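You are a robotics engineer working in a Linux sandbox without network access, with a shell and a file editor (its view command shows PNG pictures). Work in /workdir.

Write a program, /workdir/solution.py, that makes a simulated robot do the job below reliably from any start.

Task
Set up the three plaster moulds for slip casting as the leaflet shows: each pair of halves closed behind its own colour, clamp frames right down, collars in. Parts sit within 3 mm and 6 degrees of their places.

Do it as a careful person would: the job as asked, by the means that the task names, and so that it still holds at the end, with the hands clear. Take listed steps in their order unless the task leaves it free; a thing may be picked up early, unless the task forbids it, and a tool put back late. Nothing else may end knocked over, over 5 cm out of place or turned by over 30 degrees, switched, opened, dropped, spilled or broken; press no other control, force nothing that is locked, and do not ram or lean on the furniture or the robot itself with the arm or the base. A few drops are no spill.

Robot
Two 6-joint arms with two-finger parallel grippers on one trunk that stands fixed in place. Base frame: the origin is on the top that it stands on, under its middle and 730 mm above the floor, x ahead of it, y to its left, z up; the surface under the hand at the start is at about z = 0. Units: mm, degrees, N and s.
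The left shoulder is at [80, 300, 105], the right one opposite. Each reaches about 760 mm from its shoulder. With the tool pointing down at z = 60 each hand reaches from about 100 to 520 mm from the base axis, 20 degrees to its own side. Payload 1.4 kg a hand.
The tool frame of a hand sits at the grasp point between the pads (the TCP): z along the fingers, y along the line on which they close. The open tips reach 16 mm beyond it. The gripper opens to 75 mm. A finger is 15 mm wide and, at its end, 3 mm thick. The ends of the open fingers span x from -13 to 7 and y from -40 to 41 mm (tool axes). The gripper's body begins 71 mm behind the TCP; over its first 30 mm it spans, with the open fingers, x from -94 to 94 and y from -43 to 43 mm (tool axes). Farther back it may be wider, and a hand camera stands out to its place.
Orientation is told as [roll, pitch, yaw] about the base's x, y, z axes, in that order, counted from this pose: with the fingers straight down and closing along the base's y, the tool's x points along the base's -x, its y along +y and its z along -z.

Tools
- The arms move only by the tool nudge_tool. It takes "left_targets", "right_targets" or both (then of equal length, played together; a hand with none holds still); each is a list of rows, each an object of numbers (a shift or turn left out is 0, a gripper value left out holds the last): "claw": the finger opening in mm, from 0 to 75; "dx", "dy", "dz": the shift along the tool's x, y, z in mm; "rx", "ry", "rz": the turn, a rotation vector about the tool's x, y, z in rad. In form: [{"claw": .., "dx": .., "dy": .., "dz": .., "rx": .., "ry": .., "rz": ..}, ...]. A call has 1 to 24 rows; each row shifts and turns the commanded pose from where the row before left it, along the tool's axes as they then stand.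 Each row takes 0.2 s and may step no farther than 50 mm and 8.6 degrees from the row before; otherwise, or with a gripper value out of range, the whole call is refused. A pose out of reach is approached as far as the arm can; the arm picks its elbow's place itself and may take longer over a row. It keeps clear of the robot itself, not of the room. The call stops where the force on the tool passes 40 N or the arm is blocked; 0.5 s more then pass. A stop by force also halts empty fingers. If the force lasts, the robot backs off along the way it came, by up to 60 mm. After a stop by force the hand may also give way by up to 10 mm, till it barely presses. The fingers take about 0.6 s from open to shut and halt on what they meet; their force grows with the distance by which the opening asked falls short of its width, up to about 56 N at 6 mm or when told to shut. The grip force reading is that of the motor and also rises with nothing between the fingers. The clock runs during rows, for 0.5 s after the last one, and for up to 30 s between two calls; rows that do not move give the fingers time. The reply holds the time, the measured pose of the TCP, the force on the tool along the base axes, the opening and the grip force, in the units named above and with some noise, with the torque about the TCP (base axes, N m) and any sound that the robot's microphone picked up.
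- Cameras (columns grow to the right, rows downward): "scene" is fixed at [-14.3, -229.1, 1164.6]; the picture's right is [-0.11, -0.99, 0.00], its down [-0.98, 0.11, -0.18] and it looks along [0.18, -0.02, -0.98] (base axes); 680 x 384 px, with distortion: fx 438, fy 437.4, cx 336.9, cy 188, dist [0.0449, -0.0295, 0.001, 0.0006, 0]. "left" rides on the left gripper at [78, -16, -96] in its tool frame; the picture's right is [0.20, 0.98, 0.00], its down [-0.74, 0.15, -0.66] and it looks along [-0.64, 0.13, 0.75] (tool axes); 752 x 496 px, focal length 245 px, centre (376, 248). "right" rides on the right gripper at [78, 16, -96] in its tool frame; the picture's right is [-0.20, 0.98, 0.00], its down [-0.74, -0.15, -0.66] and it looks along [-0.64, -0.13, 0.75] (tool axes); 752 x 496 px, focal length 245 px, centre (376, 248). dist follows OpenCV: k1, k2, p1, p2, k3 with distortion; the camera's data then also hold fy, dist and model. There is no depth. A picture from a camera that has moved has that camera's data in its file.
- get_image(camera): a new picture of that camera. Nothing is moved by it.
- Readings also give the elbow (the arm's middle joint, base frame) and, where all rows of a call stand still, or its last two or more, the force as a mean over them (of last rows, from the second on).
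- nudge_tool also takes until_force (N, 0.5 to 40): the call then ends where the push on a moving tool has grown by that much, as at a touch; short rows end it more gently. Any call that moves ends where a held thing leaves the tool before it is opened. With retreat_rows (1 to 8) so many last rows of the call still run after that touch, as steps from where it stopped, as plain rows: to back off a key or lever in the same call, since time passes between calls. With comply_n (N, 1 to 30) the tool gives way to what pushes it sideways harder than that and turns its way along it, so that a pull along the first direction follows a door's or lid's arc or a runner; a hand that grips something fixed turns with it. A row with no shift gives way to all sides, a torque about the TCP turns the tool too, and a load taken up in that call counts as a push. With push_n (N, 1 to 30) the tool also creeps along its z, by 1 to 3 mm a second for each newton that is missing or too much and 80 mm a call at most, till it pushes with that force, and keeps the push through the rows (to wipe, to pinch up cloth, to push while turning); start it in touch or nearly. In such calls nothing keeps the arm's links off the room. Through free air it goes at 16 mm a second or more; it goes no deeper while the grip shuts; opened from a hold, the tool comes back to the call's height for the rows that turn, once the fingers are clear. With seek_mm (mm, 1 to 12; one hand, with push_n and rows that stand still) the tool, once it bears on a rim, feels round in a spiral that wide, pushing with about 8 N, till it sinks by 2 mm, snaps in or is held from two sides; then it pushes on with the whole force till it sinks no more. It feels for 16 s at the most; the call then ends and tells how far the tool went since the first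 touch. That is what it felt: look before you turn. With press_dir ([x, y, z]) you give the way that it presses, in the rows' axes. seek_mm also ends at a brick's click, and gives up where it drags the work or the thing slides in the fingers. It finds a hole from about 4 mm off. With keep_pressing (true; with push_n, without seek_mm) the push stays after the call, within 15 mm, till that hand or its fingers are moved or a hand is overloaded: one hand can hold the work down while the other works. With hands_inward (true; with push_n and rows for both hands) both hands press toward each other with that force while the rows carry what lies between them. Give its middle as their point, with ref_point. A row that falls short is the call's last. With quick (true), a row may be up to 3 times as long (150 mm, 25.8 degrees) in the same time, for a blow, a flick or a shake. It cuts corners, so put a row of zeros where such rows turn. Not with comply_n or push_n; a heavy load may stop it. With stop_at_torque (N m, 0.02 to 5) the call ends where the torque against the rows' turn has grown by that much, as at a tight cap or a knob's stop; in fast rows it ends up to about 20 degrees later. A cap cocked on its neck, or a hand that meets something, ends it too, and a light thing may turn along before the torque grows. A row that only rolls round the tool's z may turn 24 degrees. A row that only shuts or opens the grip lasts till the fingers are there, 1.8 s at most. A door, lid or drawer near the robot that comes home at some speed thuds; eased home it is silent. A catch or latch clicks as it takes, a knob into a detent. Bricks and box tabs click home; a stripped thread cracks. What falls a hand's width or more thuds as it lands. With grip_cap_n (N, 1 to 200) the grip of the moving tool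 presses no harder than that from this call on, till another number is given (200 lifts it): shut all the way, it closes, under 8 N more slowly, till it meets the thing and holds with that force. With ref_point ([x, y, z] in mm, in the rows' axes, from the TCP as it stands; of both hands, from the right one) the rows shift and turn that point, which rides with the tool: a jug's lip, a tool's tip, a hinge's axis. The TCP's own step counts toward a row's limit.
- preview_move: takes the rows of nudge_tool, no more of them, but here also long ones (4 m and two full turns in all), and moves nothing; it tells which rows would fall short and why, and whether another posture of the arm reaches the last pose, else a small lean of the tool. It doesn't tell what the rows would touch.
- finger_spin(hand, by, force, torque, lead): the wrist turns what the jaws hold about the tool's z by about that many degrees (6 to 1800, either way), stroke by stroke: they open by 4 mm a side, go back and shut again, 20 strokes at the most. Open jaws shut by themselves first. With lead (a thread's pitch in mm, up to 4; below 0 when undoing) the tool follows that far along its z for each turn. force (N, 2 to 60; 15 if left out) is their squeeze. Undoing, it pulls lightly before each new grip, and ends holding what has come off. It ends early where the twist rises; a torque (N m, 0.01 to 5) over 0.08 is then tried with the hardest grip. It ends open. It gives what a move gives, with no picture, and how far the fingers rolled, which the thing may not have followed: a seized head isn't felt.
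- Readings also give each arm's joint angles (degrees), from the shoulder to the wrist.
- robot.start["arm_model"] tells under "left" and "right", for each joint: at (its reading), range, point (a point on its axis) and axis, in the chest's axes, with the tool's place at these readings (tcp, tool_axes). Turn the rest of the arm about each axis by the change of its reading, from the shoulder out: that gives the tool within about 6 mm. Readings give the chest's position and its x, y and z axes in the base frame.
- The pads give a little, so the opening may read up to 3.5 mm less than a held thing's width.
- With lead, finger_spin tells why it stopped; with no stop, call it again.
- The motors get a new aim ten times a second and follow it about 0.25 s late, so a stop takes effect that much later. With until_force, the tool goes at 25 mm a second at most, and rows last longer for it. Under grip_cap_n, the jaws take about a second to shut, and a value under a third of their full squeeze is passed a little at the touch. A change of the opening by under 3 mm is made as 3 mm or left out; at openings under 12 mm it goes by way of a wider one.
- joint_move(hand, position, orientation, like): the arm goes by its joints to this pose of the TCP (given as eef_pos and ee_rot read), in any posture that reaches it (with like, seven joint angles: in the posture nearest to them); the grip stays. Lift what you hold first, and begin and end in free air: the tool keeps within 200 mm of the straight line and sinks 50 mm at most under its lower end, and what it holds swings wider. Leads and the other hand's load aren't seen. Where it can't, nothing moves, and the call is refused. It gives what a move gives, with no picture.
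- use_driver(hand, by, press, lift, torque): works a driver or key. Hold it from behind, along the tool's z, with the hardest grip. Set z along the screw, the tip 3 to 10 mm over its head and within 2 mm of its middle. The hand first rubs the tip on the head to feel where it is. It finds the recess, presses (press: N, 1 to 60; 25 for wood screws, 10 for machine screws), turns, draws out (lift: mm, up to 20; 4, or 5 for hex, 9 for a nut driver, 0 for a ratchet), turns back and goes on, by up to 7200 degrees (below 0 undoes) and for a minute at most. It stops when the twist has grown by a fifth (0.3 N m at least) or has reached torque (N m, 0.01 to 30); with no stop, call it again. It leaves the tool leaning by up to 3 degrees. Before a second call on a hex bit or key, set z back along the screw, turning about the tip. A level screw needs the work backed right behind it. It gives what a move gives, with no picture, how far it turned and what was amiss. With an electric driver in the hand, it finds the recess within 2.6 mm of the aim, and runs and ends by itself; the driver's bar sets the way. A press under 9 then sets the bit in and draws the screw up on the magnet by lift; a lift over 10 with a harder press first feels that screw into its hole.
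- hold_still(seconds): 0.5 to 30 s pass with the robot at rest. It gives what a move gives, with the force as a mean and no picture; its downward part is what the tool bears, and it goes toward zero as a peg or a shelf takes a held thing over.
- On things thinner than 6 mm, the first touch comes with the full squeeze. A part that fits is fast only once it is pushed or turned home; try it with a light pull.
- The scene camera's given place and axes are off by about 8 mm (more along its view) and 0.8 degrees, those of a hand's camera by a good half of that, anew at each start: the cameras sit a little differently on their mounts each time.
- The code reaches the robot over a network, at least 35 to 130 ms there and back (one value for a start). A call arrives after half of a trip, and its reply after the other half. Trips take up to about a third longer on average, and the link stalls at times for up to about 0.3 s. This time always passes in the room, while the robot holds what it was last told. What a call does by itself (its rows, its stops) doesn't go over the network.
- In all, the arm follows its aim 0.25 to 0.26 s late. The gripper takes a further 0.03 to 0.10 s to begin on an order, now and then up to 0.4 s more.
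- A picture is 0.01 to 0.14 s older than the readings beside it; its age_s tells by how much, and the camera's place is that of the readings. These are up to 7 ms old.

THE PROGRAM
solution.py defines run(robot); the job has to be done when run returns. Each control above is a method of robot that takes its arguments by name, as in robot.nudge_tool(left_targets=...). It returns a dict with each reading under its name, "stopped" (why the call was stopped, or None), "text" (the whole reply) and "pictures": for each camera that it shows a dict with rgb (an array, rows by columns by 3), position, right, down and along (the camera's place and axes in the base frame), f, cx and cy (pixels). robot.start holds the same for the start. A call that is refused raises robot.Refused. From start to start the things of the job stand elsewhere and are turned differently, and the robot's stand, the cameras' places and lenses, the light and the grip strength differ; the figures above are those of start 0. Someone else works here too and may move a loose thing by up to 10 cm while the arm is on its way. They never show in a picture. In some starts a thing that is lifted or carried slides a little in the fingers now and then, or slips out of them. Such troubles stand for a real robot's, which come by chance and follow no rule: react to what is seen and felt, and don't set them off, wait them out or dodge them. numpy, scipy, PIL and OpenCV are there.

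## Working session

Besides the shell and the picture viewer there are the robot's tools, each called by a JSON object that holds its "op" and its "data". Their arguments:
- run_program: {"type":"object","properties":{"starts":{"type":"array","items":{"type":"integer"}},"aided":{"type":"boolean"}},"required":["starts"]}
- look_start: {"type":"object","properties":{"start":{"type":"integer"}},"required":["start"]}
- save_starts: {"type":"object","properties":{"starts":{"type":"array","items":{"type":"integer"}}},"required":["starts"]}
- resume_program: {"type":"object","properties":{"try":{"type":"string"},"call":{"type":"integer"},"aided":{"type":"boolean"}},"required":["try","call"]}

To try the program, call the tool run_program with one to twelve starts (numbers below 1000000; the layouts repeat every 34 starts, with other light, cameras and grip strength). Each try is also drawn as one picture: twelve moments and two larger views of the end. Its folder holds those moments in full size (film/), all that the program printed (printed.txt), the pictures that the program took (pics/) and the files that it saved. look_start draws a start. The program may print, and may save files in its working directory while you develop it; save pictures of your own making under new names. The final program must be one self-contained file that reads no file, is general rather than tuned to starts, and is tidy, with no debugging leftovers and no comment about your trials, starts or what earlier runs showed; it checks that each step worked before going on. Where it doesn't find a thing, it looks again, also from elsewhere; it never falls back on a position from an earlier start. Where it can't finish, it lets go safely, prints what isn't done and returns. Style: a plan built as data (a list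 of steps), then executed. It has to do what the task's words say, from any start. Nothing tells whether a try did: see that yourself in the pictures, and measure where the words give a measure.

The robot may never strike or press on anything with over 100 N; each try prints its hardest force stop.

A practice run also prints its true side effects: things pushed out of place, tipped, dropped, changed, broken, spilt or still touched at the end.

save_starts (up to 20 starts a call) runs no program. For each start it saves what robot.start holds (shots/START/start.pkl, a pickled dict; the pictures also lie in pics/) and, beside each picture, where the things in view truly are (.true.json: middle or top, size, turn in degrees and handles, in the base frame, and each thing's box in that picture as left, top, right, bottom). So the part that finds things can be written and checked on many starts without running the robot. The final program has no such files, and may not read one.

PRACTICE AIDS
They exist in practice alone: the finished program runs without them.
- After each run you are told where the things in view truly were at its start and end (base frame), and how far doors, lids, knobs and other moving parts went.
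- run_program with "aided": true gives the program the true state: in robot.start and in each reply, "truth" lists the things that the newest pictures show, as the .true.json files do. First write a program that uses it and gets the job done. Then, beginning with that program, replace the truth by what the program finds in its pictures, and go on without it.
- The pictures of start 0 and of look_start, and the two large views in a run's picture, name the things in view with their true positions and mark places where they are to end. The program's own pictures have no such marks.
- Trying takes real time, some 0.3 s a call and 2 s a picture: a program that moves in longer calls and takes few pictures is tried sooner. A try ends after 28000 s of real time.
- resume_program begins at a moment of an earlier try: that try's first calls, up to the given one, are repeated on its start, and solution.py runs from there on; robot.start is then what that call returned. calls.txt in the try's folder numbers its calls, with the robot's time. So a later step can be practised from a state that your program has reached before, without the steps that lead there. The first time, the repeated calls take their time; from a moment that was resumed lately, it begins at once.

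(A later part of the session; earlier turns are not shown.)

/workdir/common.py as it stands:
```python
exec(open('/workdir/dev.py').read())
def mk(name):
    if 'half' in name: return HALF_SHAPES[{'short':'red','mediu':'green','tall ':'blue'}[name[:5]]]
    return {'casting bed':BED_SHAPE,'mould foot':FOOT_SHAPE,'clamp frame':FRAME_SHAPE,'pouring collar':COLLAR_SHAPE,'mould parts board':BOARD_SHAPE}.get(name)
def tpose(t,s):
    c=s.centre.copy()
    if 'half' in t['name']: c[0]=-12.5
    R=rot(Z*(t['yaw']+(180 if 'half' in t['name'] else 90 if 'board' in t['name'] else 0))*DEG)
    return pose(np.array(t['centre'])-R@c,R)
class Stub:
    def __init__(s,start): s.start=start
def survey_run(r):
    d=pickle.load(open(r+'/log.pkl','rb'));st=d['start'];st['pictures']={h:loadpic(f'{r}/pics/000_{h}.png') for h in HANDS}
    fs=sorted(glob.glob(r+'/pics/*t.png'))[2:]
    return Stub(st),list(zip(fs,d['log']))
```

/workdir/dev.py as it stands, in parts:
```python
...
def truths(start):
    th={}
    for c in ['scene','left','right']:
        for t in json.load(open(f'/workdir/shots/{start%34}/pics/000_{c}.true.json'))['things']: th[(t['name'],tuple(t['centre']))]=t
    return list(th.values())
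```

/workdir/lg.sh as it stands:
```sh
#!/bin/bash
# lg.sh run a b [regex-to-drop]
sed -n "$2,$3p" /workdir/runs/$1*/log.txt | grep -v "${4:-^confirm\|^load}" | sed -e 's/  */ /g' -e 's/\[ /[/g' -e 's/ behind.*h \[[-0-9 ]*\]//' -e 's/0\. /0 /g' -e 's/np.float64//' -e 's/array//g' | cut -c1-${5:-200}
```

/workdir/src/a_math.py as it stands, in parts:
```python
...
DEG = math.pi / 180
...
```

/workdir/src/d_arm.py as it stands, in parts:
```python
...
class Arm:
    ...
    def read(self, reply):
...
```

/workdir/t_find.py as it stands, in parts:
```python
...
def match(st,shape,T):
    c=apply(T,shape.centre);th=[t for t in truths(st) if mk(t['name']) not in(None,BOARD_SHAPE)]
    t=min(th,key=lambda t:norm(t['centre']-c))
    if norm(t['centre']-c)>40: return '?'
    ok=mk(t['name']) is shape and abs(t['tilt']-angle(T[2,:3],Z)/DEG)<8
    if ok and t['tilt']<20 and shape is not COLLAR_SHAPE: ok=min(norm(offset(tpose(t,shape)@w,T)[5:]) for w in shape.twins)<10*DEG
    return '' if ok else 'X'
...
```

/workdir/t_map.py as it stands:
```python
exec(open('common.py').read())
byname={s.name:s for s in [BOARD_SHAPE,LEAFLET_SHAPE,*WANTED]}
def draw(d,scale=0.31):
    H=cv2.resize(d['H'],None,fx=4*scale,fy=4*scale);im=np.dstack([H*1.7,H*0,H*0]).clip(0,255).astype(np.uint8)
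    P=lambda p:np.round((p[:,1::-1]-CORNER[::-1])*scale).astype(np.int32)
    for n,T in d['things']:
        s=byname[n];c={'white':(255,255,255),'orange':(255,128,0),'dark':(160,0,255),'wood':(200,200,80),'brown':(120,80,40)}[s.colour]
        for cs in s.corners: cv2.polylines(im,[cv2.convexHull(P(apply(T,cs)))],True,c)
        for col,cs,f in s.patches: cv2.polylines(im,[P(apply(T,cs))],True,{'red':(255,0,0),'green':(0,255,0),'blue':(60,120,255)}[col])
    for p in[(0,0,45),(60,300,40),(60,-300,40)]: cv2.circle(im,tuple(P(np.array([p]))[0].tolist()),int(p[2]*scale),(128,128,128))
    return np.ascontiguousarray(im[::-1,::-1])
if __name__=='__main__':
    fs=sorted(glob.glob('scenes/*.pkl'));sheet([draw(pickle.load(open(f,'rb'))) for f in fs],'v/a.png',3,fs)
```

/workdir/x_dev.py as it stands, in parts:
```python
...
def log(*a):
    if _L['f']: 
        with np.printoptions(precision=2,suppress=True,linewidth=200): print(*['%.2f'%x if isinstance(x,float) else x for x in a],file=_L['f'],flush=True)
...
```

```bash
cd /workdir; for s in 105 112 117 108 121 110; do echo "#### $s"; grep "==" runs/017_start$s/log.txt | cut -c1-150 | grep -v SCENE | head -50; done
```

```text
#### 105
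== DO foot of the blue mould left True 0.00 [185. 401.  20.] 0
== SLID [1.3 -0.0 -0.8 0.2 4.2 0.1]
== SLID [1.1 0.0 -0.7 -0.2 4.3 0.1]
== SLID [0.8 -0.0 -0.6 -0.0 3.6 -0.0]
== SLID [0.1 -0.1 -0.4 0.2 1.8 0.1]
== RESULT foot of the blue mould [-0.6 -0.1 -0.8 0.1 0.0 -0.1] []
== DO left half of the blue mould left True 1.50 [335. 542.  44.] 0
== RESULT left half of the blue mould [-1.2 0.5 0.8 0.2 0.3 -0.4] []
== DO right half of the blue mould right False 15.40 [ 295. -267.   15.] 110
== DO right half of the blue mould left False 7.30 [313. -57.  23.] 50
== DO right half of the blue mould left True 0.30 [342. -31.  44.] 10
== RESULT right half of the blue mould [0.4 0.9 -0.1 0.9 -0.1 -0.7] ['[-1.8 0.2 0.0 0.1 0.0 -1.1]']
== DO closed pair of the blue mould left True 0.90 [238. 182.  74.] 10
== RESULT closed pair of the blue mould [0.3 -1.5 0.3 -0.7 -0.1 -0.2] []
== DO frame of the blue mould left True 1.20 [ 234. -150.   16.] 20
== SLID [2.0 0.4 1.0 -0.7 0.5 0.3]
== RESULT frame of the blue mould [-0.0 0.0 -1.6 -0.0 0.4 0.2] ['[0.1 -1.9 0.1 -0.2 0.0 0.1]']
== DO collar of the blue mould left True 0.80 [429. 458.  22.] 10
== RESULT collar of the blue mould [0.2 -2.0 0.5 -0.0 -0.1 0.0] ['[-0.3 -1.8 0.5 -0.2 0.1 0.6]', '[0.4 -0.3 -0.7 0.4 0.2 0.1]']
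== SEEN foot of the blue mould [-0.1 0.0 -0.6 0.1 -1.0 -0.0] []
== SEEN closed pair of the blue mould [-0.5 -1.4 0.1 -0.2 0.5 0.2] [0.8, 0.79]
== SEEN frame of the blue mould [0.8 -0.6 -1.6 0.2 0.2 0.0] [0.89, 0.94]
== SEEN collar of the blue mould [0.2 -1.8 0.4 0.1 0.1 -0.0] [0.87, 0.8]
== END cpu 85.80
#### 112
== DO foot of the blue mould left True 0.00 [254. 388.  20.] 0
== RESULT foot of the blue mould [-0.2 -0.8 -1.0 0.3 -0.2 -0.0] []
== DO left half of the blue mould right True 1.20 [ 224. -224.   45.] 0
== RESULT left half of the blue mould [-0.6 -1.3 0.8 0.1 0.1 -1.0] []
== DO right half of the blue mould left False 13.50 [564. 341.  14.] 110
== DO right half of the blue mould left False 8.70 [425. 477.  14.] 50
== DO right half of the blue mould right True 1.30 [256.  81.  44.] 10
== RESULT right half of the blue mould [1.7 -1.2 0.2 0.1 -0.3 -0.7] ['[-0.4 -1.6 -0.0 0.1 -0.1 -1.3]']
== DO closed pair of the blue mould right True 0.80 [260. -54.  74.] 10
== RESULT closed pair of the blue mould [-0.1 -0.1 0.1 0.7 -0.1 0.4] []
== DO frame of the blue mould right True 0.60 [ 451. -338.   16.] 10
== RESULT frame of the blue mould [-0.5 -0.5 -0.8 -0.1 -0.7 0.1] ['[1.1 -1.2 0.2 0.0 -0.1 0.5]']
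== DO collar of the blue mould left True 1.20 [437. 384.  22.] 20
== RESULT collar of the blue mould [1.2 -1.1 0.7 -0.1 0.1 0.0] ['[1.0 -2.4 0.5 0.0 -0.1 0.6]', '[1.1 0.3 -0.5 0.1 0.1 0.2]']
== SEEN foot of the blue mould [-1.0 -1.0 -0.6 -0.2 0.4 0.2] []
== SEEN closed pair of the blue mould [1.4 -1.1 0.5 0.3 -0.1 0.1] [0.72, 0.77]
== SEEN frame of the blue mould [1.3 -0.7 -0.1 -0.1 -0.4 0.6] [0.76, 0.82]
== SEEN collar of the blue mould [1.2 -0.6 0.5 0.0 -0.1 -0.0] [0.81, 0.9]
== END cpu 76.88
#### 117
== DO foot of the red mould left True 3.80 [155. 502.  15.] 30
== RESULT foot of the red mould [-0.1 -0.8 -0.9 0.3 -0.0 -0.1] []
== DO left half of the red mould left True 5.30 [345. 438.  32.] 10
== RESULT left half of the red mould [-2.7 1.2 0.9 0.2 -0.0 -0.0] []
== DO right half of the red mould right False 5.00 [ 270. -244.   24.] 0
== DO right half of the red mould left True 0.20 [ 117. -113.   23.] 0
== RESULT right half of the red mould [0.3 1.4 0.6 0.1 -0.5 0.9] ['[-2.9 1.7 0.3 0.1 0.0 -0.0]']
== DO closed pair of the red mould left True 1.00 [183. 324.  62.] 0
== RESULT closed pair of the red mould [-0.5 -0.1 0.2 -0.6 1.1 -0.3] []
== DO frame of the red mould left True 2.50 [ 246. -128.   16.] 0
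== RESULT frame of the red mould [1.4 1.4 -3.6 1.5 -0.7 -1.4] ['[-0.1 -0.9 0.2 -0.4 0.3 -0.7]']
== DO collar of the red mould left True 1.10 [460. 443.  22.] 0
== RESULT collar of the red mould [-0.5 -0.1 0.5 0.2 -0.1 -0.0] ['[-0.4 -0.7 0.8 -0.4 0.5 0.1]', '[0.9 0.1 -0.7 1.1 -0.0 -0.4]']
== SEEN foot of the red mould [-0.1 -0.2 -0.3 -0.0 0.0 -0.0] [0.88]
== SEEN closed pair of the red mould [-1.1 -0.4 0.3 -0.1 -0.2 -0.5] [0.76, 0.72]
== SEEN frame of the red mould [-0.0 -0.7 -1.4 0.9 0.1 -0.4] [0.84, 0.73]
== SEEN collar of the red mould [-2.1 0.0 0.7 0.1 -0.1 -0.0] [0.91, 0.92]
== END cpu 77.10
#### 108
== DO foot of the green mould right True 0.00 [ 208. -220.   20.] 0
== RESULT foot of the green mould [0.5 0.9 -1.2 0.1 0.2 -0.2] []
== DO left half of the green mould right True 0.30 [ 351. -296.   39.] 10
== RESULT left half of the green mould [-1.7 1.5 0.3 0.2 0.5 1.2] []
== DO right half of the green mould left True 2.20 [346. 291.  39.] 20
== SLID [-0.0 0.0 -1.7 -0.2 1.0 -0.0]
== RESULT right half of the green mould [-1.0 0.4 0.4 -0.1 0.3 -1.7] ['[-5.3 1.4 0.0 0.1 -0.1 -1.1]']
== SEEN foot of the green mould [-0.1 1.3 -0.3 -0.1 -0.2 0.4] [0.82]
== SEEN left half of the green mould [-4.9 1.3 0.4 0.2 -0.2 -0.9] [0.85, 0.92]
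== UNDO left half of the green mould
== SEEN right half of the green mould [-0.5 -0.7 1.2 -0.8 0.3 -2.1] [0.77, 0.95]
== DO green half right False 0.20 [376. -84.  68.] 10
== SLID [-1.4 0.3 -1.5 -0.7 0.1 0.4]
== DO left half of the green mould right True 0.30 [346. -67.  67.] 10
== RESULT left half of the green mould [-1.5 1.2 0.4 0.2 0.4 0.7] []
== DO right half of the green mould right True 0.30 [ 339. -197.   38.] 10
== RESULT right half of the green mould [-0.5 0.9 0.5 0.1 -0.2 2.2] ['[-2.9 2.1 0.2 0.1 -0.1 2.8]']
== DO closed pair of the green mould right True 0.40 [360. -75.  67.] 10
== SLID [-4.1 -0.6 2.9 0.4 0.2 -0.1]
== RESULT closed pair of the green mould [-0.6 -0.5 1.0 -0.2 -0.1 -0.0] []
== DO frame of the green mould right True 0.90 [ 445. -242.   16.] 10
== RESULT frame of the green mould [0.2 0.6 -1.3 0.2 -0.0 -0.4] ['[1.3 0.3 0.7 -0.1 -0.4 -0.0]']
== DO collar of the green mould left True 2.30 [458. 119.  21.] 20
== RESULT collar of the green mould [1.2 0.1 0.2 -0.2 0.3 0.0] ['[-0.9 1.2 0.4 0.1 -0.0 0.4]', '[0.8 0.6 -0.4 0.0 0.4 -0.7]']
== SEEN foot of the green mould [-0.6 1.2 -0.4 0.0 -0.0 0.1] [0.39]
== SEEN closed pair of the green mould [-0.0 -0.1 1.9 0.1 -0.5 -0.4] [0.62, 0.76]
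== SEEN frame of the green mould [0.4 0.6 -0.7 0.3 -0.0 0.0] [0.9, 0.83]
== SEEN collar of the green mould [1.2 -0.5 0.9 -0.0 -0.2 -0.0] [0.82, 0.96]
== END cpu 83.92
#### 121
== DO foot of the red mould left True 0.00 [236. 234.  21.] 0
== RESULT foot of the red mould [-0.1 0.5 -0.4 0.0 -0.0 0.1] []
== DO left half of the red mould left True 0.30 [356. 234.  32.] 10
== RESULT left half of the red mould [-1.3 -0.4 0.3 0.2 0.5 1.2] []
== DO right half of the red mould right False 4.20 [ 344. -305.   33.] 0
== DO right half of the red mould left True 0.00 [257. -84.  32.] 0
== RESULT right half of the red mould [0.8 -0.7 0.7 0.3 0.0 1.0] ['[-1.2 -0.8 0.2 0.2 0.2 0.3]']
== DO closed pair of the red mould left True 0.20 [134.  36.  61.] 0
== SLID [-2.6 -0.2 5.0 0.5 1.0 -0.2]
== RESULT closed pair of the red mould [-0.3 1.1 0.4 1.6 0.2 0.0] []
== DO frame of the red mould right True 0.40 [ 446. -224.   16.] 10
== SLID [-0.4 -0.3 -3.8 0.4 -0.1 -0.1]
== RESULT frame of the red mould [0.0 -0.5 -1.4 1.3 0.1 0.1] ['[0.0 -2.7 0.0 -0.1 0.0 0.1]']
== SEEN foot of the red mould [-0.6 0.0 -0.5 -0.0 0.2 0.3] [0.86]
== SEEN closed pair of the red mould [0.2 -2.8 1.6 -0.6 -0.3 0.1] [0.93, 0.76]
== UNDO closed pair of the red mould
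== SEEN frame of the red mould [0.0 -2.3 -1.9 0.1 1.4 0.2] [0.86, 0.77]
== DO frame left False 0.60 [136.  34.  68.] 0
== DO closed pair of the red mould right True 0.30 [137.  36.  63.] 10
== SLID [-3.4 -0.5 3.4 0.6 -0.5 -0.2]
== RESULT closed pair of the red mould [-0.9 -0.4 -0.2 0.0 0.1 0.3] []
== DO frame of the red mould right True 0.40 [ 458. -337.   17.] 10
== RESULT frame of the red mould [-0.9 -0.3 -1.4 0.1 0.1 0.1] ['[-0.6 -2.0 -0.2 -0.1 0.1 0.2]']
== DO collar of the red mould left True 0.30 [456. 199.  22.] 10
== RESULT collar of the red mould [0.6 -1.2 0.1 0.3 0.1 0.0] ['[0.4 -0.9 -0.0 0.1 0.0 -0.5]', '[-1.6 -2.2 -1.1 -0.1 0.1 -0.4]']
== SEEN foot of the red mould [0.2 -0.0 -0.6 0.1 0.2 0.2] [0.82]
== SEEN closed pair of the red mould [0.5 -1.8 0.5 -0.1 -0.2 -1.0] [0.78, 0.76]
== SEEN frame of the red mould [-0.3 -2.0 -1.0 0.1 -0.0 -0.8] [0.66, 0.8]
== SEEN collar of the red mould [1.6 -1.6 0.6 0.2 -0.1 -0.0] [0.79, 0.93]
== SEEN foot of the red mould [0.2 -0.0 -0.6 0.2 0.2 0.2] [0.85]
== SEEN closed pair of the red mould [0.5 -1.8 2.5 -0.5 -0.7 -0.9] [0.84, 0.73]
== SEEN frame of the red mould [0.3 -1.6 -0.4 -0.0 0.2 -0.9] [0.79, 0.8]
== SEEN collar of the red mould [1.9 -1.2 1.1 0.3 0.0 -0.0] [0.92, 0.92]
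== END cpu 94.97
#### 110
== DO foot of the green mould right True 0.00 [ 218. -138.   20.] 0
== RESULT foot of the green mould [-0.4 0.5 -0.7 0.6 -0.1 -0.3] []
== DO left half of the green mould left True 0.30 [318. 343.  38.] 10
== RESULT left half of the green mould [-1.3 -0.3 0.2 0.1 -0.1 -0.3] []
== DO right half of the green mould right False 5.40 [ 317. -257.   39.] 20
== DO right half of the green mould right True 0.90 [ 337. -252.   38.] 10
== RESULT right half of the green mould [1.7 -0.4 -0.7 0.5 -0.1 -0.2] ['[-1.7 -0.1 0.2 0.2 0.1 -0.5]']
== DO closed pair of the green mould left True 0.30 [140.  16.  68.] 10
== SLID [-4.7 0.1 4.3 -0.3 -0.2 -0.0]
== RESULT closed pair of the green mould [0.2 -1.5 -0.3 -1.0 0.2 0.1] []
== DO frame of the green mould right True 0.80 [ 421. -190.   15.] 10
== RESULT frame of the green mould [-0.2 0.8 -0.3 -1.0 0.0 0.2] ['[0.3 3.3 0.5 0.5 -0.1 0.2]']
== SEEN foot of the green mould [-0.5 0.7 -0.3 0.3 0.5 -0.7] [0.57]
== SEEN closed pair of the green mould [0.2 3.4 1.0 0.3 -0.2 -0.1] [0.83, 0.81]
== UNDO closed pair of the green mould
== SEEN frame of the green mould [-0.6 2.2 0.0 -1.2 0.7 0.5] [0.84, 0.8]
== DO frame left False 0.70 [140.  14.  82.] 10
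== SLID [-0.6 0.4 -3.0 -1.0 -2.3 0.6]
== DO closed pair of the green mould right True 0.30 [139.  15.  68.] 10
== RESULT closed pair of the green mould [-0.1 0.0 0.4 0.2 -0.2 -0.2] []
== DO frame of the green mould right True 0.80 [ 218. -280.   16.] 10
== RESULT frame of the green mould [-0.6 0.3 -0.7 -0.6 0.2 -0.1] ['[0.1 2.7 0.6 0.5 -0.1 0.0]']
== SEEN foot of the green mould [-0.3 0.9 -0.2 0.7 0.3 -0.6] []
== SEEN closed pair of the green mould [0.1 2.7 1.0 0.4 -0.3 0.2] [0.81, 0.81]
== SEEN frame of the green mould [-0.8 1.6 -0.6 0.0 0.6 0.4] [0.87, 0.78]
== DO collar of the green mould left True 0.70 [431. 153.  22.] 10
== RESULT collar of the green mould [0.2 0.3 1.0 0.2 -0.2 0.0] ['[0.6 0.1 0.9 -0.2 -0.2 0.1]', '[-1.2 2.7 -1.1 0.6 0.6 0.3]']
== SEEN foot of the green mould [-0.2 0.6 -0.4 0.7 0.5 -0.5] [0.66]
== SEEN closed pair of the green mould [0.1 1.0 1.1 -0.2 0.1 0.1] [0.69, 0.68]
== SEEN frame of the green mould [-0.7 2.0 -0.5 0.4 0.3 0.3] [0.83, 0.89]
== SEEN collar of the green mould [0.1 0.4 0.6 0.1 -0.1 0.0] [0.85, 0.91]
== SEEN foot of the green mould [-0.2 0.6 -0.3 0.7 0.5 -0.5] [0.96]
== SEEN closed pair of the green mould [-0.0 1.8 1.9 -0.2 -0.2 0.3] [0.68, 0.79]
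== SEEN frame of the green mould [0.1 0.7 0.2 -0.1 -0.4 0.7] [0.89, 0.78]
== SEEN collar of the green mould [0.3 0.7 1.1 -0.0 -0.3 0.0] [0.91, 0.93]
== END cpu 92.74
```

```bash
cd /workdir; ls runs/017_start110 runs/017_start110/film; ls runs/017_start110/pics | head -5; cat runs/017_start110/printed.txt; head -5 runs/017_start110/calls.txt; cat vw.py; cat dev.py
```

```text
runs/017_start110:
calls.txt
film
film.png
log.pkl
log.txt
pics
printed.txt
solution.py

runs/017_start110/film:
00_0s.png
01_23s.png
02_70s.png
03_93s.png
04_118s.png
05_140s.png
06_184s.png
07_218s.png
08_281s.png
09_353s.png
10_415s.png
11_507s.png
000_left.json
000_left.png
000_right.json
000_right.png
000_scene.json
All three moulds are set up.
1 2.2 s nudge_tool
2 2.3 s get_image
3 2.4 s get_image
4 5.4 s nudge_tool
5 5.5 s get_image
# vw.py run n1,n2,.. [radius|full] [cols] [raw]: overlay of logged fits -> v/a.png
import sys
exec(open('/workdir/common.py').read())
r=glob.glob(f'/workdir/runs/{sys.argv[1]}*')[0];d=pickle.load(open(r+'/log.pkl','rb'));fs=[f for f in sorted(glob.glob(r+'/pics/*t.png'),key=lambda f:int(os.path.basename(f).split('_')[0])) if not os.path.basename(f).startswith('000')]
names={x.name:x for x in [*WANTED,BOARD_SHAPE,*PAIR_SHAPES.values()]};V={v['n']:v for v in d['views']};ims=[];ns=[int(x) for x in sys.argv[2].split(',')]
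R=sys.argv[3] if len(sys.argv)>3 else '110';cols=int(sys.argv[4]) if len(sys.argv)>4 else 2;mode=sys.argv[5] if len(sys.argv)>5 else 'fit'
for n in ns:
    v=V[n];p=Picture(loadpic(fs[n]));items=[(names[f[0]],f[4] if mode=='post' else f[1]) for f in v['fits']]+[(names[a],T) for a,T in v['load']]
    if R=='full': x0,y0,x1,y1=0,0,752,496;sc=1400/cols/752
    else:
        c=p.pixels(apply(inv(v['mount']),[[0,0,22]]))[0];k=int(R);x0,y0=(c-k).astype(int);x1,y1=x0+2*k,y0+2*k;sc=1400/cols/2/k
    im=np.array(Image.fromarray(p.rgb).crop((x0,y0,x1,y1)).resize((round((x1-x0)*sc),round((y1-y0)*sc)),Image.BICUBIC))
    for i,(s,T) in enumerate(items if mode!='raw' else []):
        for q in p.edges(s,T,[it for j,it in enumerate(items) if j!=i and it[0] is not BOARD_SHAPE])[1]:
            cv2.circle(im,tuple(np.round(((q-(x0,y0)+0.5)*sc-0.5)*4).astype(int).tolist()),5 if sc>1.5 else 2,(255,0,255) if i>=len(v['fits']) else (0,255,255),-1,cv2.LINE_AA,2)
    ims.append(np.ascontiguousarray(im[::-1,::-1]))
sheet(ims,'/workdir/v/a.png',cols,[str(n) for n in ns])
import glob,json,os,pickle,time
KEEP=1
from PIL import Image
for _f in sorted(glob.glob('/workdir/src/*.py')): exec(compile(open(_f).read(),_f,'exec'))
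exec(open('/workdir/x_dev.py').read())
np.set_printoptions(precision=2,suppress=True,linewidth=170)
def loadpic(f):
    d=json.load(open(f[:-4]+'.json'));d['rgb']=np.array(Image.open(f).convert('RGB'));return d
def overlay(pic,items,scale=4,r=None,size=None):
    """items: (shape,seen). returns upright crop"""
    px=np.vstack([pic.edges(s,T)[1] for s,T in items])
    if r=='full': x0,y0,x1,y1=0,0,pic.size[0],pic.size[1]
    else:
        c=(px.min(0)+px.max(0))/2 if len(px) else pic.size/2
        r=r or (int((px.max(0)-px.min(0)).max()/2+10) if len(px) else 100)
        x0,y0=(c-r).astype(int);x1,y1=x0+2*r,y0+2*r
        if size: scale=size/(2*r)
    im=np.array(Image.fromarray(pic.rgb).crop((x0,y0,x1,y1)).resize((round((x1-x0)*scale),round((y1-y0)*scale)),Image.BICUBIC))
    for p in px: cv2.circle(im,tuple(np.round(((p-(x0,y0)+0.5)*scale-0.5)*4).astype(int).tolist()),4 if scale>1.5 else 2,(0,255,255),-1,cv2.LINE_AA,2)
    return np.ascontiguousarray(im[::-1,::-1])
def sheet(ims,out,cols=4,labels=None):
    h=max(i.shape[0] for i in ims);w=max(i.shape[1] for i in ims)
    M=np.zeros((h*((len(ims)+cols-1)//cols),w*cols,3),np.uint8)
    for k,i in enumerate(ims):
        i=i.copy()
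        if labels: cv2.putText(i,labels[k],(3,13),0,0.45,(0,255,0),1,cv2.LINE_AA)
        M[k//cols*h:k//cols*h+i.shape[0],k%cols*w:k%cols*w+i.shape[1]]=i
    Image.fromarray(M).save(out)
def truths(start):
    th={}
    for c in ['scene','left','right']:
        for t in json.load(open(f'/workdir/shots/{start%34}/pics/000_{c}.true.json'))['things']: th[(t['name'],tuple(t['centre']))]=t
    return list(th.values())
```

View /workdir/runs/017_start102/film.png

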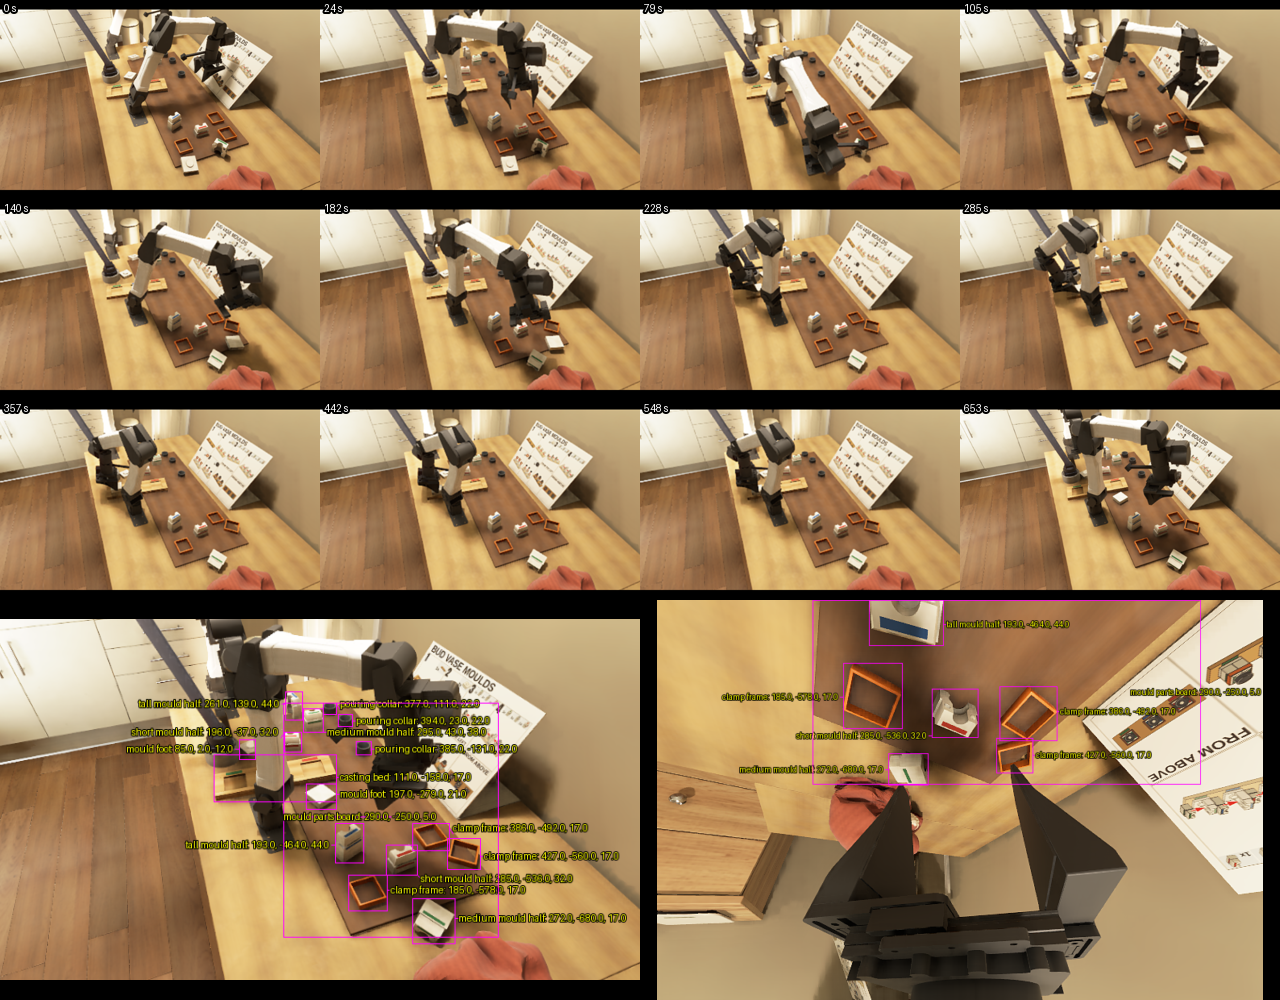

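```bash
cd /workdir; grep -n "==" runs/017_start102/log.txt | head -14 | cut -c1-60; ./lg.sh 017_start102 25 75 '^xxxx' 260
```

```text
25:== SCENE missing []
26:== DO foot of the green mould right True 0.80 [ 177. -658
57:== TROUBLE the foot slipped out
58:== LOST foot [ 339. -486.  168.]
69:== SCENE missing []
70:== DO foot of the green mould right True 1.70 [105. -33. 
98:== TROUBLE the foot slipped out
99:== LOST frame [ 391. -583.   17.]
110:== SCENE missing ['foot', 'green half']
111:== LOST foot [ 99. -43. 135.]
122:== SCENE missing ['green half']
123:== LOST green half [ 316. -641.   39.]
134:== SCENE missing []
135:== DO foot of the green mould right True 1.60 [ 390. -63
== SCENE missing []
== DO foot of the green mould right True 0.80 [177. -658. 18.] 10
travel right [([249., -494., 207.]), ([173., -669., 120.]), ([173., -669., 96.])]
 drive r 25 t79.4 F [0 3 -1] w71.0 
look 22 foot:88 board:80 green:55 frame:89 red:83 blue:87 frame:70
confirm 0.89 1.21
steer [1.8 8.2 -34.3 0.7 -0.1 -0.8] [0.22 -0.51 8.76 -7.73 -0.32 1.04] 
 drive r 6 t81.5 F [0 -3 1] w71.0 
look 23 foot:90 board:82 frame:86 red:82 blue:86
confirm 0.91 1.31
aligned [2.1 -2.1 3.0 -0.4 0.0 0.1]
steer [3.0 2.4 -19.2 -0.4 0.0 0.1] [0.47 0.21 4.16 -4.81 0.01 0.35] 
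 drive r 6 t83.7 F [-1 0 0] w71.0 
look 24 foot:87 board:85 frame:68 red:80 blue:85
confirm 0.87 1.20
steer [-1.7 -0.4 -3.3 0.3 0.2 -0.2] [0 0.42 0 -0.14 0.57 0.27] 
 drive r 5 t85.7 F [0 0 0] w71.0 
look 25 foot:84 board:83 frame:68 red:80 blue:84
steer [-1.7 -0.0 -1.6 0.4 0.0 0.0] [0 0 0 0.04 0.68 0.09] 
 drive r 4 t87.4 F [0 0 2] w71.0 
look 26 foot:86 board:82 frame:68 red:79 blue:84
steer [-1.5 -0.5 0.4 0.1 -0.1 -0.0] [0 0 0 -0.05 0.39 0.15] 
 drive r 4 t89.2 F [-2 1 1] w71.0 
look 27 foot:85 board:81 frame:70 red:79 blue:83
aligned [-0.3 -0.6 1.7 0.1 -0.5 -0.1]
 drive r 5 t91.7 F [0 -1 2] w55.4 
closed 55.40 [-0.0 -0.3 1.8 -0.2 -0.5 -0.1]
 drive r 8 t93.9 F [-1 0 -2] w55.4 
load 0.85 [-0.1 -0.2 0.3 0.1 0.4 -0.2]
look 28 board:82 green:48 frame:74 red:83 blue:87
travel right [([174., -661., 170.]), ([12., -144., 170.]), ([12., -144., 66.])]
 drive r 58 t98.0 F [2 -3 1] w38.3 heard: thud | stopped in row 14 (right hand): the held thing left the tool; the commanded pose is now the measured one
== TROUBLE the foot slipped out
== LOST foot [339. -486. 168.]
travel right [([334., -483., 180.]), ([361., -516., 163.]), ([361., -516., 163.])]
 drive r 26 t105.6 F [-2 1 -2] w74.8 
look 29 board:85 red:62 green:3 frame:73 frame:14
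travel right [([362., -516., 161.]), ([311., -445., 160.]), ([311., -445., 160.])]
 drive r 15 t109.9 F [1 -1 2] w74.8 
look 30 board:75 blue:91 red:81 frame:83 frame:92 green:10 frame:18
look 29 board:92 red:63 green:3 frame:73 frame:12 foot:69
look 30 board:86 blue:92 red:82 frame:83 frame:92 green:10 frame:18
look 29 board:91 red:64 green:3 frame:73 frame:12 foot:69
look 30 board:86 blue:92 red:83 frame:83 frame:92 green:10 frame:18
== SCENE missing []
== DO foot of the green mould right True 1.70 [105. -33. 16.] 10
travel right [([310., -444., 160.]), ([104., -35., 120.]), ([104., -35., 98.])]
 drive r 20 t118.7 F [1 2 1] w70.8 
look 31 foot:82 bed:77 board:82 red:84 green:60 blue:77
confirm 0.82 1.10
steer [4.8 -1.3 -32.9 0.9 -0.0 -0.3] [-0.88 0.53 6.77 -8.2 -0.08 -0.63] 
```

```bash
cd /workdir; ./lg.sh 017_start102 86 100 '^xxxx' 260; echo; grep -c "slipped" runs/01[0-7]*/log.txt | grep -v ":0"; grep -h -B3 "TROUBLE.*slipped" runs/01[0-7]*/log.txt | cut -c1-250
```

```text
look 34 foot:90 bed:78 board:69 red:88 colla:80
steer [-0.2 1.4 0.2 0.9 -0.3 -0.1] [0 0 0 -0.25 -0.17 0.08] 
 drive r 4 t126.8 F [0 0 0] w70.8 
look 35 foot:90 bed:78 board:66 red:86 colla:79
aligned [-0.5 0.5 1.4 0.6 -0.3 -0.3]
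 drive r 5 t129.4 F [0 -2 2] w55.4 
closed 55.40 [-0.1 -0.5 1.5 0.3 0.6 -0.3]
 drive r 7 t131.4 F [0 0 -3] w55.4 
load 0.93 [-0.1 -0.1 -0.2 -0.1 -0.0 0.1]
look 36 bed:78 board:76 colla:78
travel right [([106., -36., 145.]), ([83., -131., 145.]), ([12., -145., 145.]), ([12., -145., 145.]), ([12., -145., 69.])]
 drive r 34 t133.8 F [1 2 0] w35.7 stopped in row 5 (right hand): the held thing left the tool; the commanded pose is now the measured one
== TROUBLE the foot slipped out
== LOST frame [391. -583. 17.]
travel right [([101., -53., 154.]), ([388., -576., 168.]), ([388., -576., 168.])]

runs/015_start102/log.txt:1
runs/017_start102/log.txt:2
  drive l 5 t229.9 F [0 0 3] w55.4 behind [-0.1  0.   0.7 -0.4  0.6 -0.4] h [-1  1  1 -1  1 -1] 
closed 55.40 [-0.1 0.0 -0.0 -0.0 0.2 0.0]
  drive l 7 t233.0 F [1 0 0] w7.5 behind [ 0.2 -0.5 -0.9  0.7  0.6  0.3] h [0 0 0 0 0 0] stopped in row 7 (left hand): the held thing left the tool; the commanded pose is now the measured one
== TROUBLE the foot slipped out
--
look 28 board:82 green:48 frame:74 red:83 blue:87
travel right [array([ 174., -661.,  170.]), array([  12., -144.,  170.]), array([  12., -144.,   66.])]
  drive r 58 t98.0 F [ 2 -3  1] w38.3 behind [ 171.2  -16.4   45.4  -13.3   14.7 -125.7] h [0 0 0 0 0 0] heard: thud | stopped in row 14 (right hand): the held thing left the tool; the commanded pose is now the measured one
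== TROUBLE the foot slipped out
--
look 36 bed:78 board:76 colla:78
travel right [array([106., -36., 145.]), array([  83., -131.,  145.]), array([  12., -145.,  145.]), array([  12., -145.,  145.]), array([  12., -145.,   69.])]
  drive r 34 t133.8 F [1 2 0] w35.7 behind [ 51.4 -12.4  36.7 -14.9   7.6 -75.1] h [0 0 0 0 0 0] stopped in row 5 (right hand): the held thing left the tool; the commanded pose is now the measured one
== TROUBLE the foot slipped out
```

```bash
cd /workdir; cat > sg.sh <<'EOF'
#!/bin/bash
# sg.sh run pattern k [maxlines] [skip]: the placement ending with the k-th line matching pattern
f=$(ls -d /workdir/runs/$1*)/log.txt
e=$(grep -n "== .*$2" $f | sed -n "$3p" | cut -d: -f1)
s=$(head -$e $f | grep -n "^travel" | tail -1 | cut -d: -f1)
sed -n "$s,${e}p" $f | awk '/^steer/{sub(/^steer/,"S");st=$0;next} /^dip/{st=$0;next} /drive/{match($0,/F \[[^]]*\]/);F=substr($0,RSTART,RLENGTH); if($0~/stopped|reach/)F=F" STOP"; next} /^look/{print $2,st,F,ld,$3;st="";ld="";next} /^load/{ld="L"$2;next} /^confirm|^travel/{next} {print "   "$0}' | sed -e 's/  */ /g' -e 's/\[ /[/g' -e 's/0\. /0 /g' -e 's/-0\.0\b/0/g' -e 's/\b0\.0\b/0/g' | cut -c1-130 | tail -n +${5:-1} | head -${4:-40}
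EOF
./sg.sh 017_start102 "does not go in" 1 50
```

```text
47 F [-1 -1 0] L0.62 bed:89
48 S [-2.6 4.2 -7.8 2.0 1.3 0.1] [0.07 -0.8 1.95 -3.46 0.16 0.03] F [-2 0 0] L0.64 bed:89
 aligned [0.2 0.2 0 -0.4 -0.6 0.2]
49 dip 7.20 F [-2 -2 8] L0.63 bed:86
 sinking 1 [-0.6 0.8 -4.4 0.3 0.1 0.2]
50 S [-0.6 0.8 -5.0 0.3 0.1 0.2] [0 1.58 0 -1.24 -0.04 -0.21] 2 F [-2 -2 10] L0.62 bed:86
 sinking 2 [-0.6 0.4 -4.3 0.5 0.4 0.2]
51 S [-0.5 0.4 -7.0 0.5 0.4 0.2] [0 2.26 0 -1.87 -0.3 -0.25] 4 F [-3 -2 14] L0.61 bed:86
 sinking 3 [-0.8 0.4 -4.5 0.9 0.9 0.2]
52 S [-2.5 2.2 5.2 2.2 1.9 0.2] [0 -2.31 0 0.01 -0.2 -0.21] F [-1 0 0] L0.58 bed:90
53 S [-0.7 0.4 4.9 0.2 -0.1 0.1] [0 -1.74 0 0.43 -0.1 -0.14] F [-1 1 -1] L0.63 bed:87
54 S [0.9 -1.0 0 -1.3 -1.5 0.1] [0 0 0 0.36 0.02 -0.13] F [-2 1 0] L0.64 bed:88
55 S [1.0 -0.9 0 -1.3 -1.6 0.1] [0 0 0 0.37 0.04 -0.14] F [-1 1 -2] L0.64 bed:88
56 S [1.0 -0.9 0 -1.3 -1.7 0.1] [0 0 0 0.37 0.05 -0.16] F [-1 1 -1] L0.65 bed:89
 aligned [0 0.4 0 -1.0 -1.4 0.1]
57 dip 9.40 F [-2 -1 6] L0.59 bed:86
 sinking 1 [-0.5 1.1 -4.4 0.1 -0.4 0.2]
58 S [-0.5 1.1 -5.0 0.1 -0.4 0.2] [0 1.59 0 -1.28 0.14 -0.14] 2 F [-3 -2 10] L0.66 bed:86
 sinking 2 [-0.6 0.7 -4.1 0 -0.3 0.2]
59 S [-0.4 0.8 -7.0 0 -0.3 0.2] [0 2.39 0 -1.9 0.12 -0.18] 4 F [-3 -3 12] L0.63 bed:86
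 sinking 3 [-0.6 0.4 -4.2 0.5 0.2 0.2]
60 S [-3.1 2.4 5.5 1.8 1.2 0.2] [0 -2.45 0 -0.06 -0.32 -0.22] F [-2 1 -1] L0.64 bed:89
61 S [-1.3 1.2 2.7 0.1 -0.6 0.2] [0 -1.06 0 -0.03 -0.1 -0.22] F [-1 1 0] L0.65 bed:87
62 S [0.7 -0.5 0 -0.9 -1.7 0.2] [0 0.2 0 0.16 0.03 -0.25] F [-1 -1 0] L0.65 bed:88
 aligned [0.5 0 0 -0.8 -1.7 0.3]
63 dip 8.80 F [-1 0 6] L0.53 bed:87
 sinking 1 [-1.7 1.1 -4.8 0.1 -1.0 0.2]
64 S [-1.7 1.1 -5.0 0.1 -1.0 0.2] [0 1.43 0 -1.37 -0.48 -0.29] 2 F [-2 -1 11] L0.62 bed:87
 sinking 2 [-1.4 0.8 -4.6 0.2 -1.3 0.3]
65 S [-1.3 0.8 -7.0 0.2 -1.3 0.3] [0 2.16 0 -1.97 -0.75 -0.37] 4 F [-3 -1 13] L0.62 bed:86
 sinking 3 [-1.4 0.6 -4.5 0.6 -1.1 0.3]
66 S [-1.6 2.1 5.4 1.9 -0.1 0.3] [0 -2.16 0 0.11 0.03 -0.16] F [-1 2 -1] L0.54 bed:87
67 S [-1.0 3.3 3.5 1.3 -1.4 -0.1] [1.2 0.47 -0.82 0.47 1.66 1.59] F [2 -2 -1] L0.65 bed:88
 aligned [0.4 0.1 0 0.6 -1.1 0.1]
68 dip 9.60 F [2 -2 3] L0.57 bed:86
 sinking 1 [0 0.4 -4.9 1.7 0.3 0.3]
69 S [0 0.4 -5.0 1.7 0.3 0.3] [0.66 -1.07 1.89 -2.61 1.13 0.68] 2 F [-1 1 4] L0.62 bed:87
 sinking 2 [0 0.2 -4.4 -0.3 0.1 0.2]
70 S [0.1 0.2 -7.0 -0.3 0.1 0.2] [0 2.46 0 -1.12 1.25 0.12] 4 F [-4 0 12] L0.53 bed:86
 sinking 3 [-0.4 -0.1 -4.2 -0.1 1.0 0.3]
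71 S [-3.1 1.1 5.5 1.2 2.0 0.3] [0 -2.5 0 0.18 -0.57 -0.39] F [-2 2 0] L0.60 bed:85
72 S [-2.8 2.5 4.1 0.1 0.5 0.1] [0 -1.82 0 -0.22 -0.19 -0.17] F [-1 1 -1] L0.64 bed:90
73 S [-1.0 0.5 0 -1.4 -1.2 0] [0 0 0 -0.2 -0.17 -0.16] F [-1 2 0] L0.64 bed:90
74 S [-0.7 0.2 0 -1.6 -1.4 0.1] [0.26 2.47 -1.48 1.18 0.1 0.18] F [2 -1 -2] L0.59 bed:87
75 S [0.7 -0.6 0 -0.1 -0.5 0] [0 0 0 0.19 0.05 0.05] F [1 -1 -2] L0.60 bed:87
 aligned [0.5 -0.4 0 0 -0.5 0]
76 dip 8.10 F [0 -1 4] L0.51 bed:87
 sinking 1 [0 0.4 -4.8 1.4 0.7 0]
77 S [0 0.4 -5.0 1.4 0.7 0] [0.18 -1.05 1.73 -2.54 0.66 0.36] 2 F [-2 1 5] L0.60 bed:85
 sinking 2 [-0.8 0.3 -4.5 0 0.6 0.1]
```

```bash
cd /workdir; export OMP_NUM_THREADS=1 OPENBLAS_NUM_THREADS=1; python vw.py 017_start102 42,43,47,49 120 4 raw
```

```text
(no output)
```

View /workdir/v/a.png

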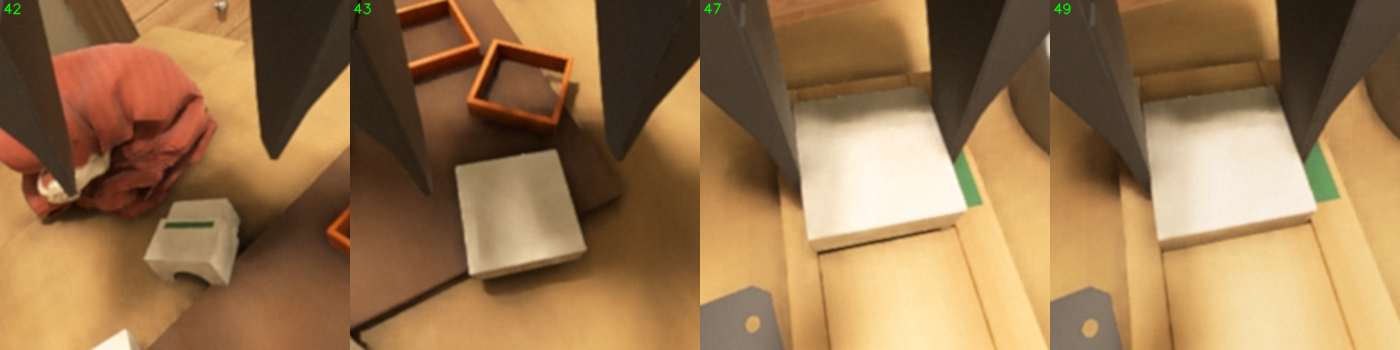

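```bash
cd /workdir; export OMP_NUM_THREADS=1 OPENBLAS_NUM_THREADS=1; cat > t_bed.py <<'EOF'
exec(open('/workdir/dev.py').read())
for L in range(34):
    T=truths(L)
    b=[t for t in T if 'bed' in t['name']][0];m=[t for t in T if 'board' in t['name']][0]
    if L==0: print(b,m)
    yaw=b['turn']*DEG if np.isscalar(b.get('turn')) else None
    print(L,b['centre'],{k:v for k,v in b.items() if k not in('name','centre','box','size','handles')},'board',m['centre'])
EOF
python t_bed.py | cut -c1-400 | head -5
```

```text
Traceback (most recent call last):
  File "/workdir/t_bed.py", line 4, in <module>
    b=[t for t in T if 'bed' in t['name']][0];m=[t for t in T if 'board' in t['name']][0]
                                                ~~~~~~~~~~~~~~~~~~~~~~~~~~~~~~~~~~~~~~^^^
IndexError: list index out of range
```

```bash
cd /workdir; export OMP_NUM_THREADS=1 OPENBLAS_NUM_THREADS=1; cat > t_bed.py <<'EOF'
exec(open('/workdir/dev.py').read())
for L in range(34):
    T=truths(L)
    b=[t for t in T if 'bed' in t['name']]
    if not b: print(L,'none');continue
    b=b[0]
    if L==0: print(b,{t['name'] for t in T})
    print(L,b['centre'],{k:v for k,v in b.items() if k not in('name','centre','box','size','handles')})
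EOF
python t_bed.py | cut -c1-600 | head -4; cat t_pinch.py | head -20
```

```text
{'name': 'casting bed', 'centre': [108.0, -158.0, 17.0], 'size': [320.0, 90.0, 18.0], 'yaw': 169.0, 'tilt': 3, 'foot_top_z': [0.0, 34.0]} {'mould foot', 'medium mould half', 'tall mould half', 'casting bed', 'pouring collar', 'clamp frame', 'short mould half'}
0 [108.0, -158.0, 17.0] {'yaw': 169.0, 'tilt': 3, 'foot_top_z': [0.0, 34.0]}
1 [204.0, 26.0, 18.0] {'yaw': 126.0, 'tilt': 0, 'foot_top_z': [9.0, 27.0]}
2 [243.0, 45.0, 18.0] {'yaw': 6.0, 'tilt': 0, 'foot_top_z': [9.0, 27.0]}
exec(open('t_map.py').read().split("if __name__")[0]);import sys,json
rb,_=survey_run('runs/009_start102');ARMS=[Arm(rb,h) for h in HANDS];W=World(ARMS)
for i in range(34):
    t=[t for c in ('scene','left','right') for t in json.load(open(f'shots/{i}/pics/000_{c}.true.json'))['things'] if t['name']=='casting bed'][0]
    bed=pose([*t['centre'][:2],9],turns(2,t['yaw']*DEG))@pose((0,3,0));out=[]
    for c in POCKETS:
        place=bed@pose((POCKETS[c],0,29.8));z=HEIGHTS[c]-SHOULDER-8
        tools=np.array([place@pose(turn=turns(2,s*math.pi/2))@grip_at((0,0,z),lean,0,56).pose for s in (1,3) for lean in range(-40,41,10)])
        cs=[reach_cost(W,a,tools,45) for a in ARMS]
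        out.append('(%d,%d) L%.1f R%.1f'%(*place[:2,3],cs[0].min(),cs[1].min()))
    print(i,'yaw',int(t['yaw']),' | '.join(out))
```

```bash
cd /workdir; export OMP_NUM_THREADS=1 OPENBLAS_NUM_THREADS=1; cat > t_bed.py <<'EOF'
exec(open('/workdir/dev.py').read())
for L in range(34):
    b=[t for t in truths(L) if 'bed' in t['name']][0]
    c=np.array(b['centre'][:2]);d=np.array([math.cos(b['yaw']*DEG),math.sin(b['yaw']*DEG)])
    print(L,c.astype(int),'yaw',int(b['yaw']),'tilt',b['tilt'],b['foot_top_z'],'R',(c-105*d).astype(int),'G',(c+105*d).astype(int))
EOF
python t_bed.py; python - <<'EOF'
import pickle,numpy as np
for s in (116,130,102,115):
    d=pickle.load(open(f'/workdir/runs/017_start{s}/log.pkl','rb'))
    for n,p in d['scenes'][0]['things']:
        if n in('bed','board'): print(s,n,p[:3,3].round(1),(p[2,:2]*57.3).round(1),np.degrees(np.arctan2(p[1,0],p[0,0])).round(1))
EOF
```

```text
0 [ 108 -158] yaw 169 tilt 3 [0.0, 34.0] R [ 211 -178] G [   4 -137]
1 [204  26] yaw 126 tilt 0 [9.0, 27.0] R [265 -58] G [142 110]
2 [243  45] yaw 6 tilt 0 [9.0, 27.0] R [138  34] G [347  55]
3 [230 183] yaw -89 tilt 0 [9.0, 27.0] R [228 287] G [231  78]
4 [287  85] yaw -173 tilt 0 [9.0, 27.0] R [391  97] G [182  72]
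5 [271  62] yaw -81 tilt 0 [9.0, 27.0] R [254 165] G [287 -41]
6 [276 -39] yaw -24 tilt 0 [9.0, 27.0] R [180   3] G [371 -81]
7 [209  -5] yaw 50 tilt 0 [9.0, 27.0] R [141 -85] G [276  75]
8 [230   2] yaw 171 tilt 0 [9.0, 27.0] R [333 -14] G [126  18]
9 [282  10] yaw -5 tilt 0 [9.0, 27.0] R [177  19] G [386   0]
10 [265 -51] yaw -161 tilt 0 [9.0, 27.0] R [364 -16] G [165 -85]
11 [286 -53] yaw 87 tilt 0 [9.0, 27.0] R [ 280 -157] G [291  51]
12 [234 -61] yaw 144 tilt 0 [9.0, 27.0] R [ 318 -122] G [149   0]
13 [236 124] yaw 151 tilt 0 [9.0, 27.0] R [327  73] G [144 174]
14 [ 192 -122] yaw 172 tilt 0 [9.0, 27.0] R [ 295 -136] G [  88 -107]
15 [244 227] yaw -60 tilt 0 [9.0, 27.0] R [191 317] G [296 136]
16 [222  97] yaw 90 tilt 0 [9.0, 27.0] R [222  -8] G [222 202]
17 [288 185] yaw 49 tilt 0 [9.0, 27.0] R [219 105] G [356 264]
18 [296 171] yaw -180 tilt 0 [9.0, 27.0] R [401 171] G [191 171]
19 [236  65] yaw 17 tilt 0 [9.0, 27.0] R [135  34] G [336  95]
20 [245   6] yaw -164 tilt 0 [9.0, 27.0] R [345  34] G [144 -22]
21 [269 124] yaw 167 tilt 0 [9.0, 27.0] R [371 100] G [166 147]
22 [267  43] yaw 7 tilt 0 [9.0, 27.0] R [162  30] G [371  55]
23 [163  29] yaw 81 tilt 5 [0.0, 31.0] R [146 -74] G [179 132]
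24 [220 -75] yaw 141 tilt 0 [9.0, 27.0] R [ 301 -141] G [138  -8]
25 [255 -39] yaw 2 tilt 0 [9.0, 27.0] R [150 -42] G [359 -35]
26 [274  83] yaw -155 tilt 0 [9.0, 27.0] R [369 127] G [178  38]
27 [230 102] yaw 92 tilt 0 [9.0, 27.0] R [233  -2] G [226 206]
28 [191 125] yaw 171 tilt 0 [9.0, 27.0] R [294 108] G [ 87 141]
29 [235 167] yaw -174 tilt 0 [9.0, 27.0] R [339 177] G [130 156]
30 [ 296 -153] yaw -180 tilt 0 [9.0, 27.0] R [ 401 -153] G [ 191 -153]
31 [253  87] yaw -93 tilt 0 [9.0, 27.0] R [258 191] G [247 -17]
32 [280  24] yaw 40 tilt 0 [9.0, 27.0] R [199 -43] G [360  91]
33 [283  83] yaw 76 tilt 0 [9.0, 27.0] R [257 -18] G [308 184]
116 board [ 357.5 -199.2    0. ] [ 0.  -0.1] 0.2
116 bed [ 193.7 -126.4    7.4] [ 0.1 -0.5] 171.9
130 board [345.8  44.6   0. ] [ 0.  -0.1] 0.5
130 bed [186.4 123.2   8.2] [ 0.1 -0.3] 170.7
102 board [ 2.927e+02 -2.468e+02 -1.000e-01] [-0. -0.] -0.4
102 bed [ 110.3 -159.5    7.4] [-3.  -0.4] 170.0
115 board [ 3.588e+02  1.465e+02 -1.000e-01] [ 0. -0.] 0.1
115 bed [239.1 118.2   9.3] [ 0.1 -0.1] 151.0
```

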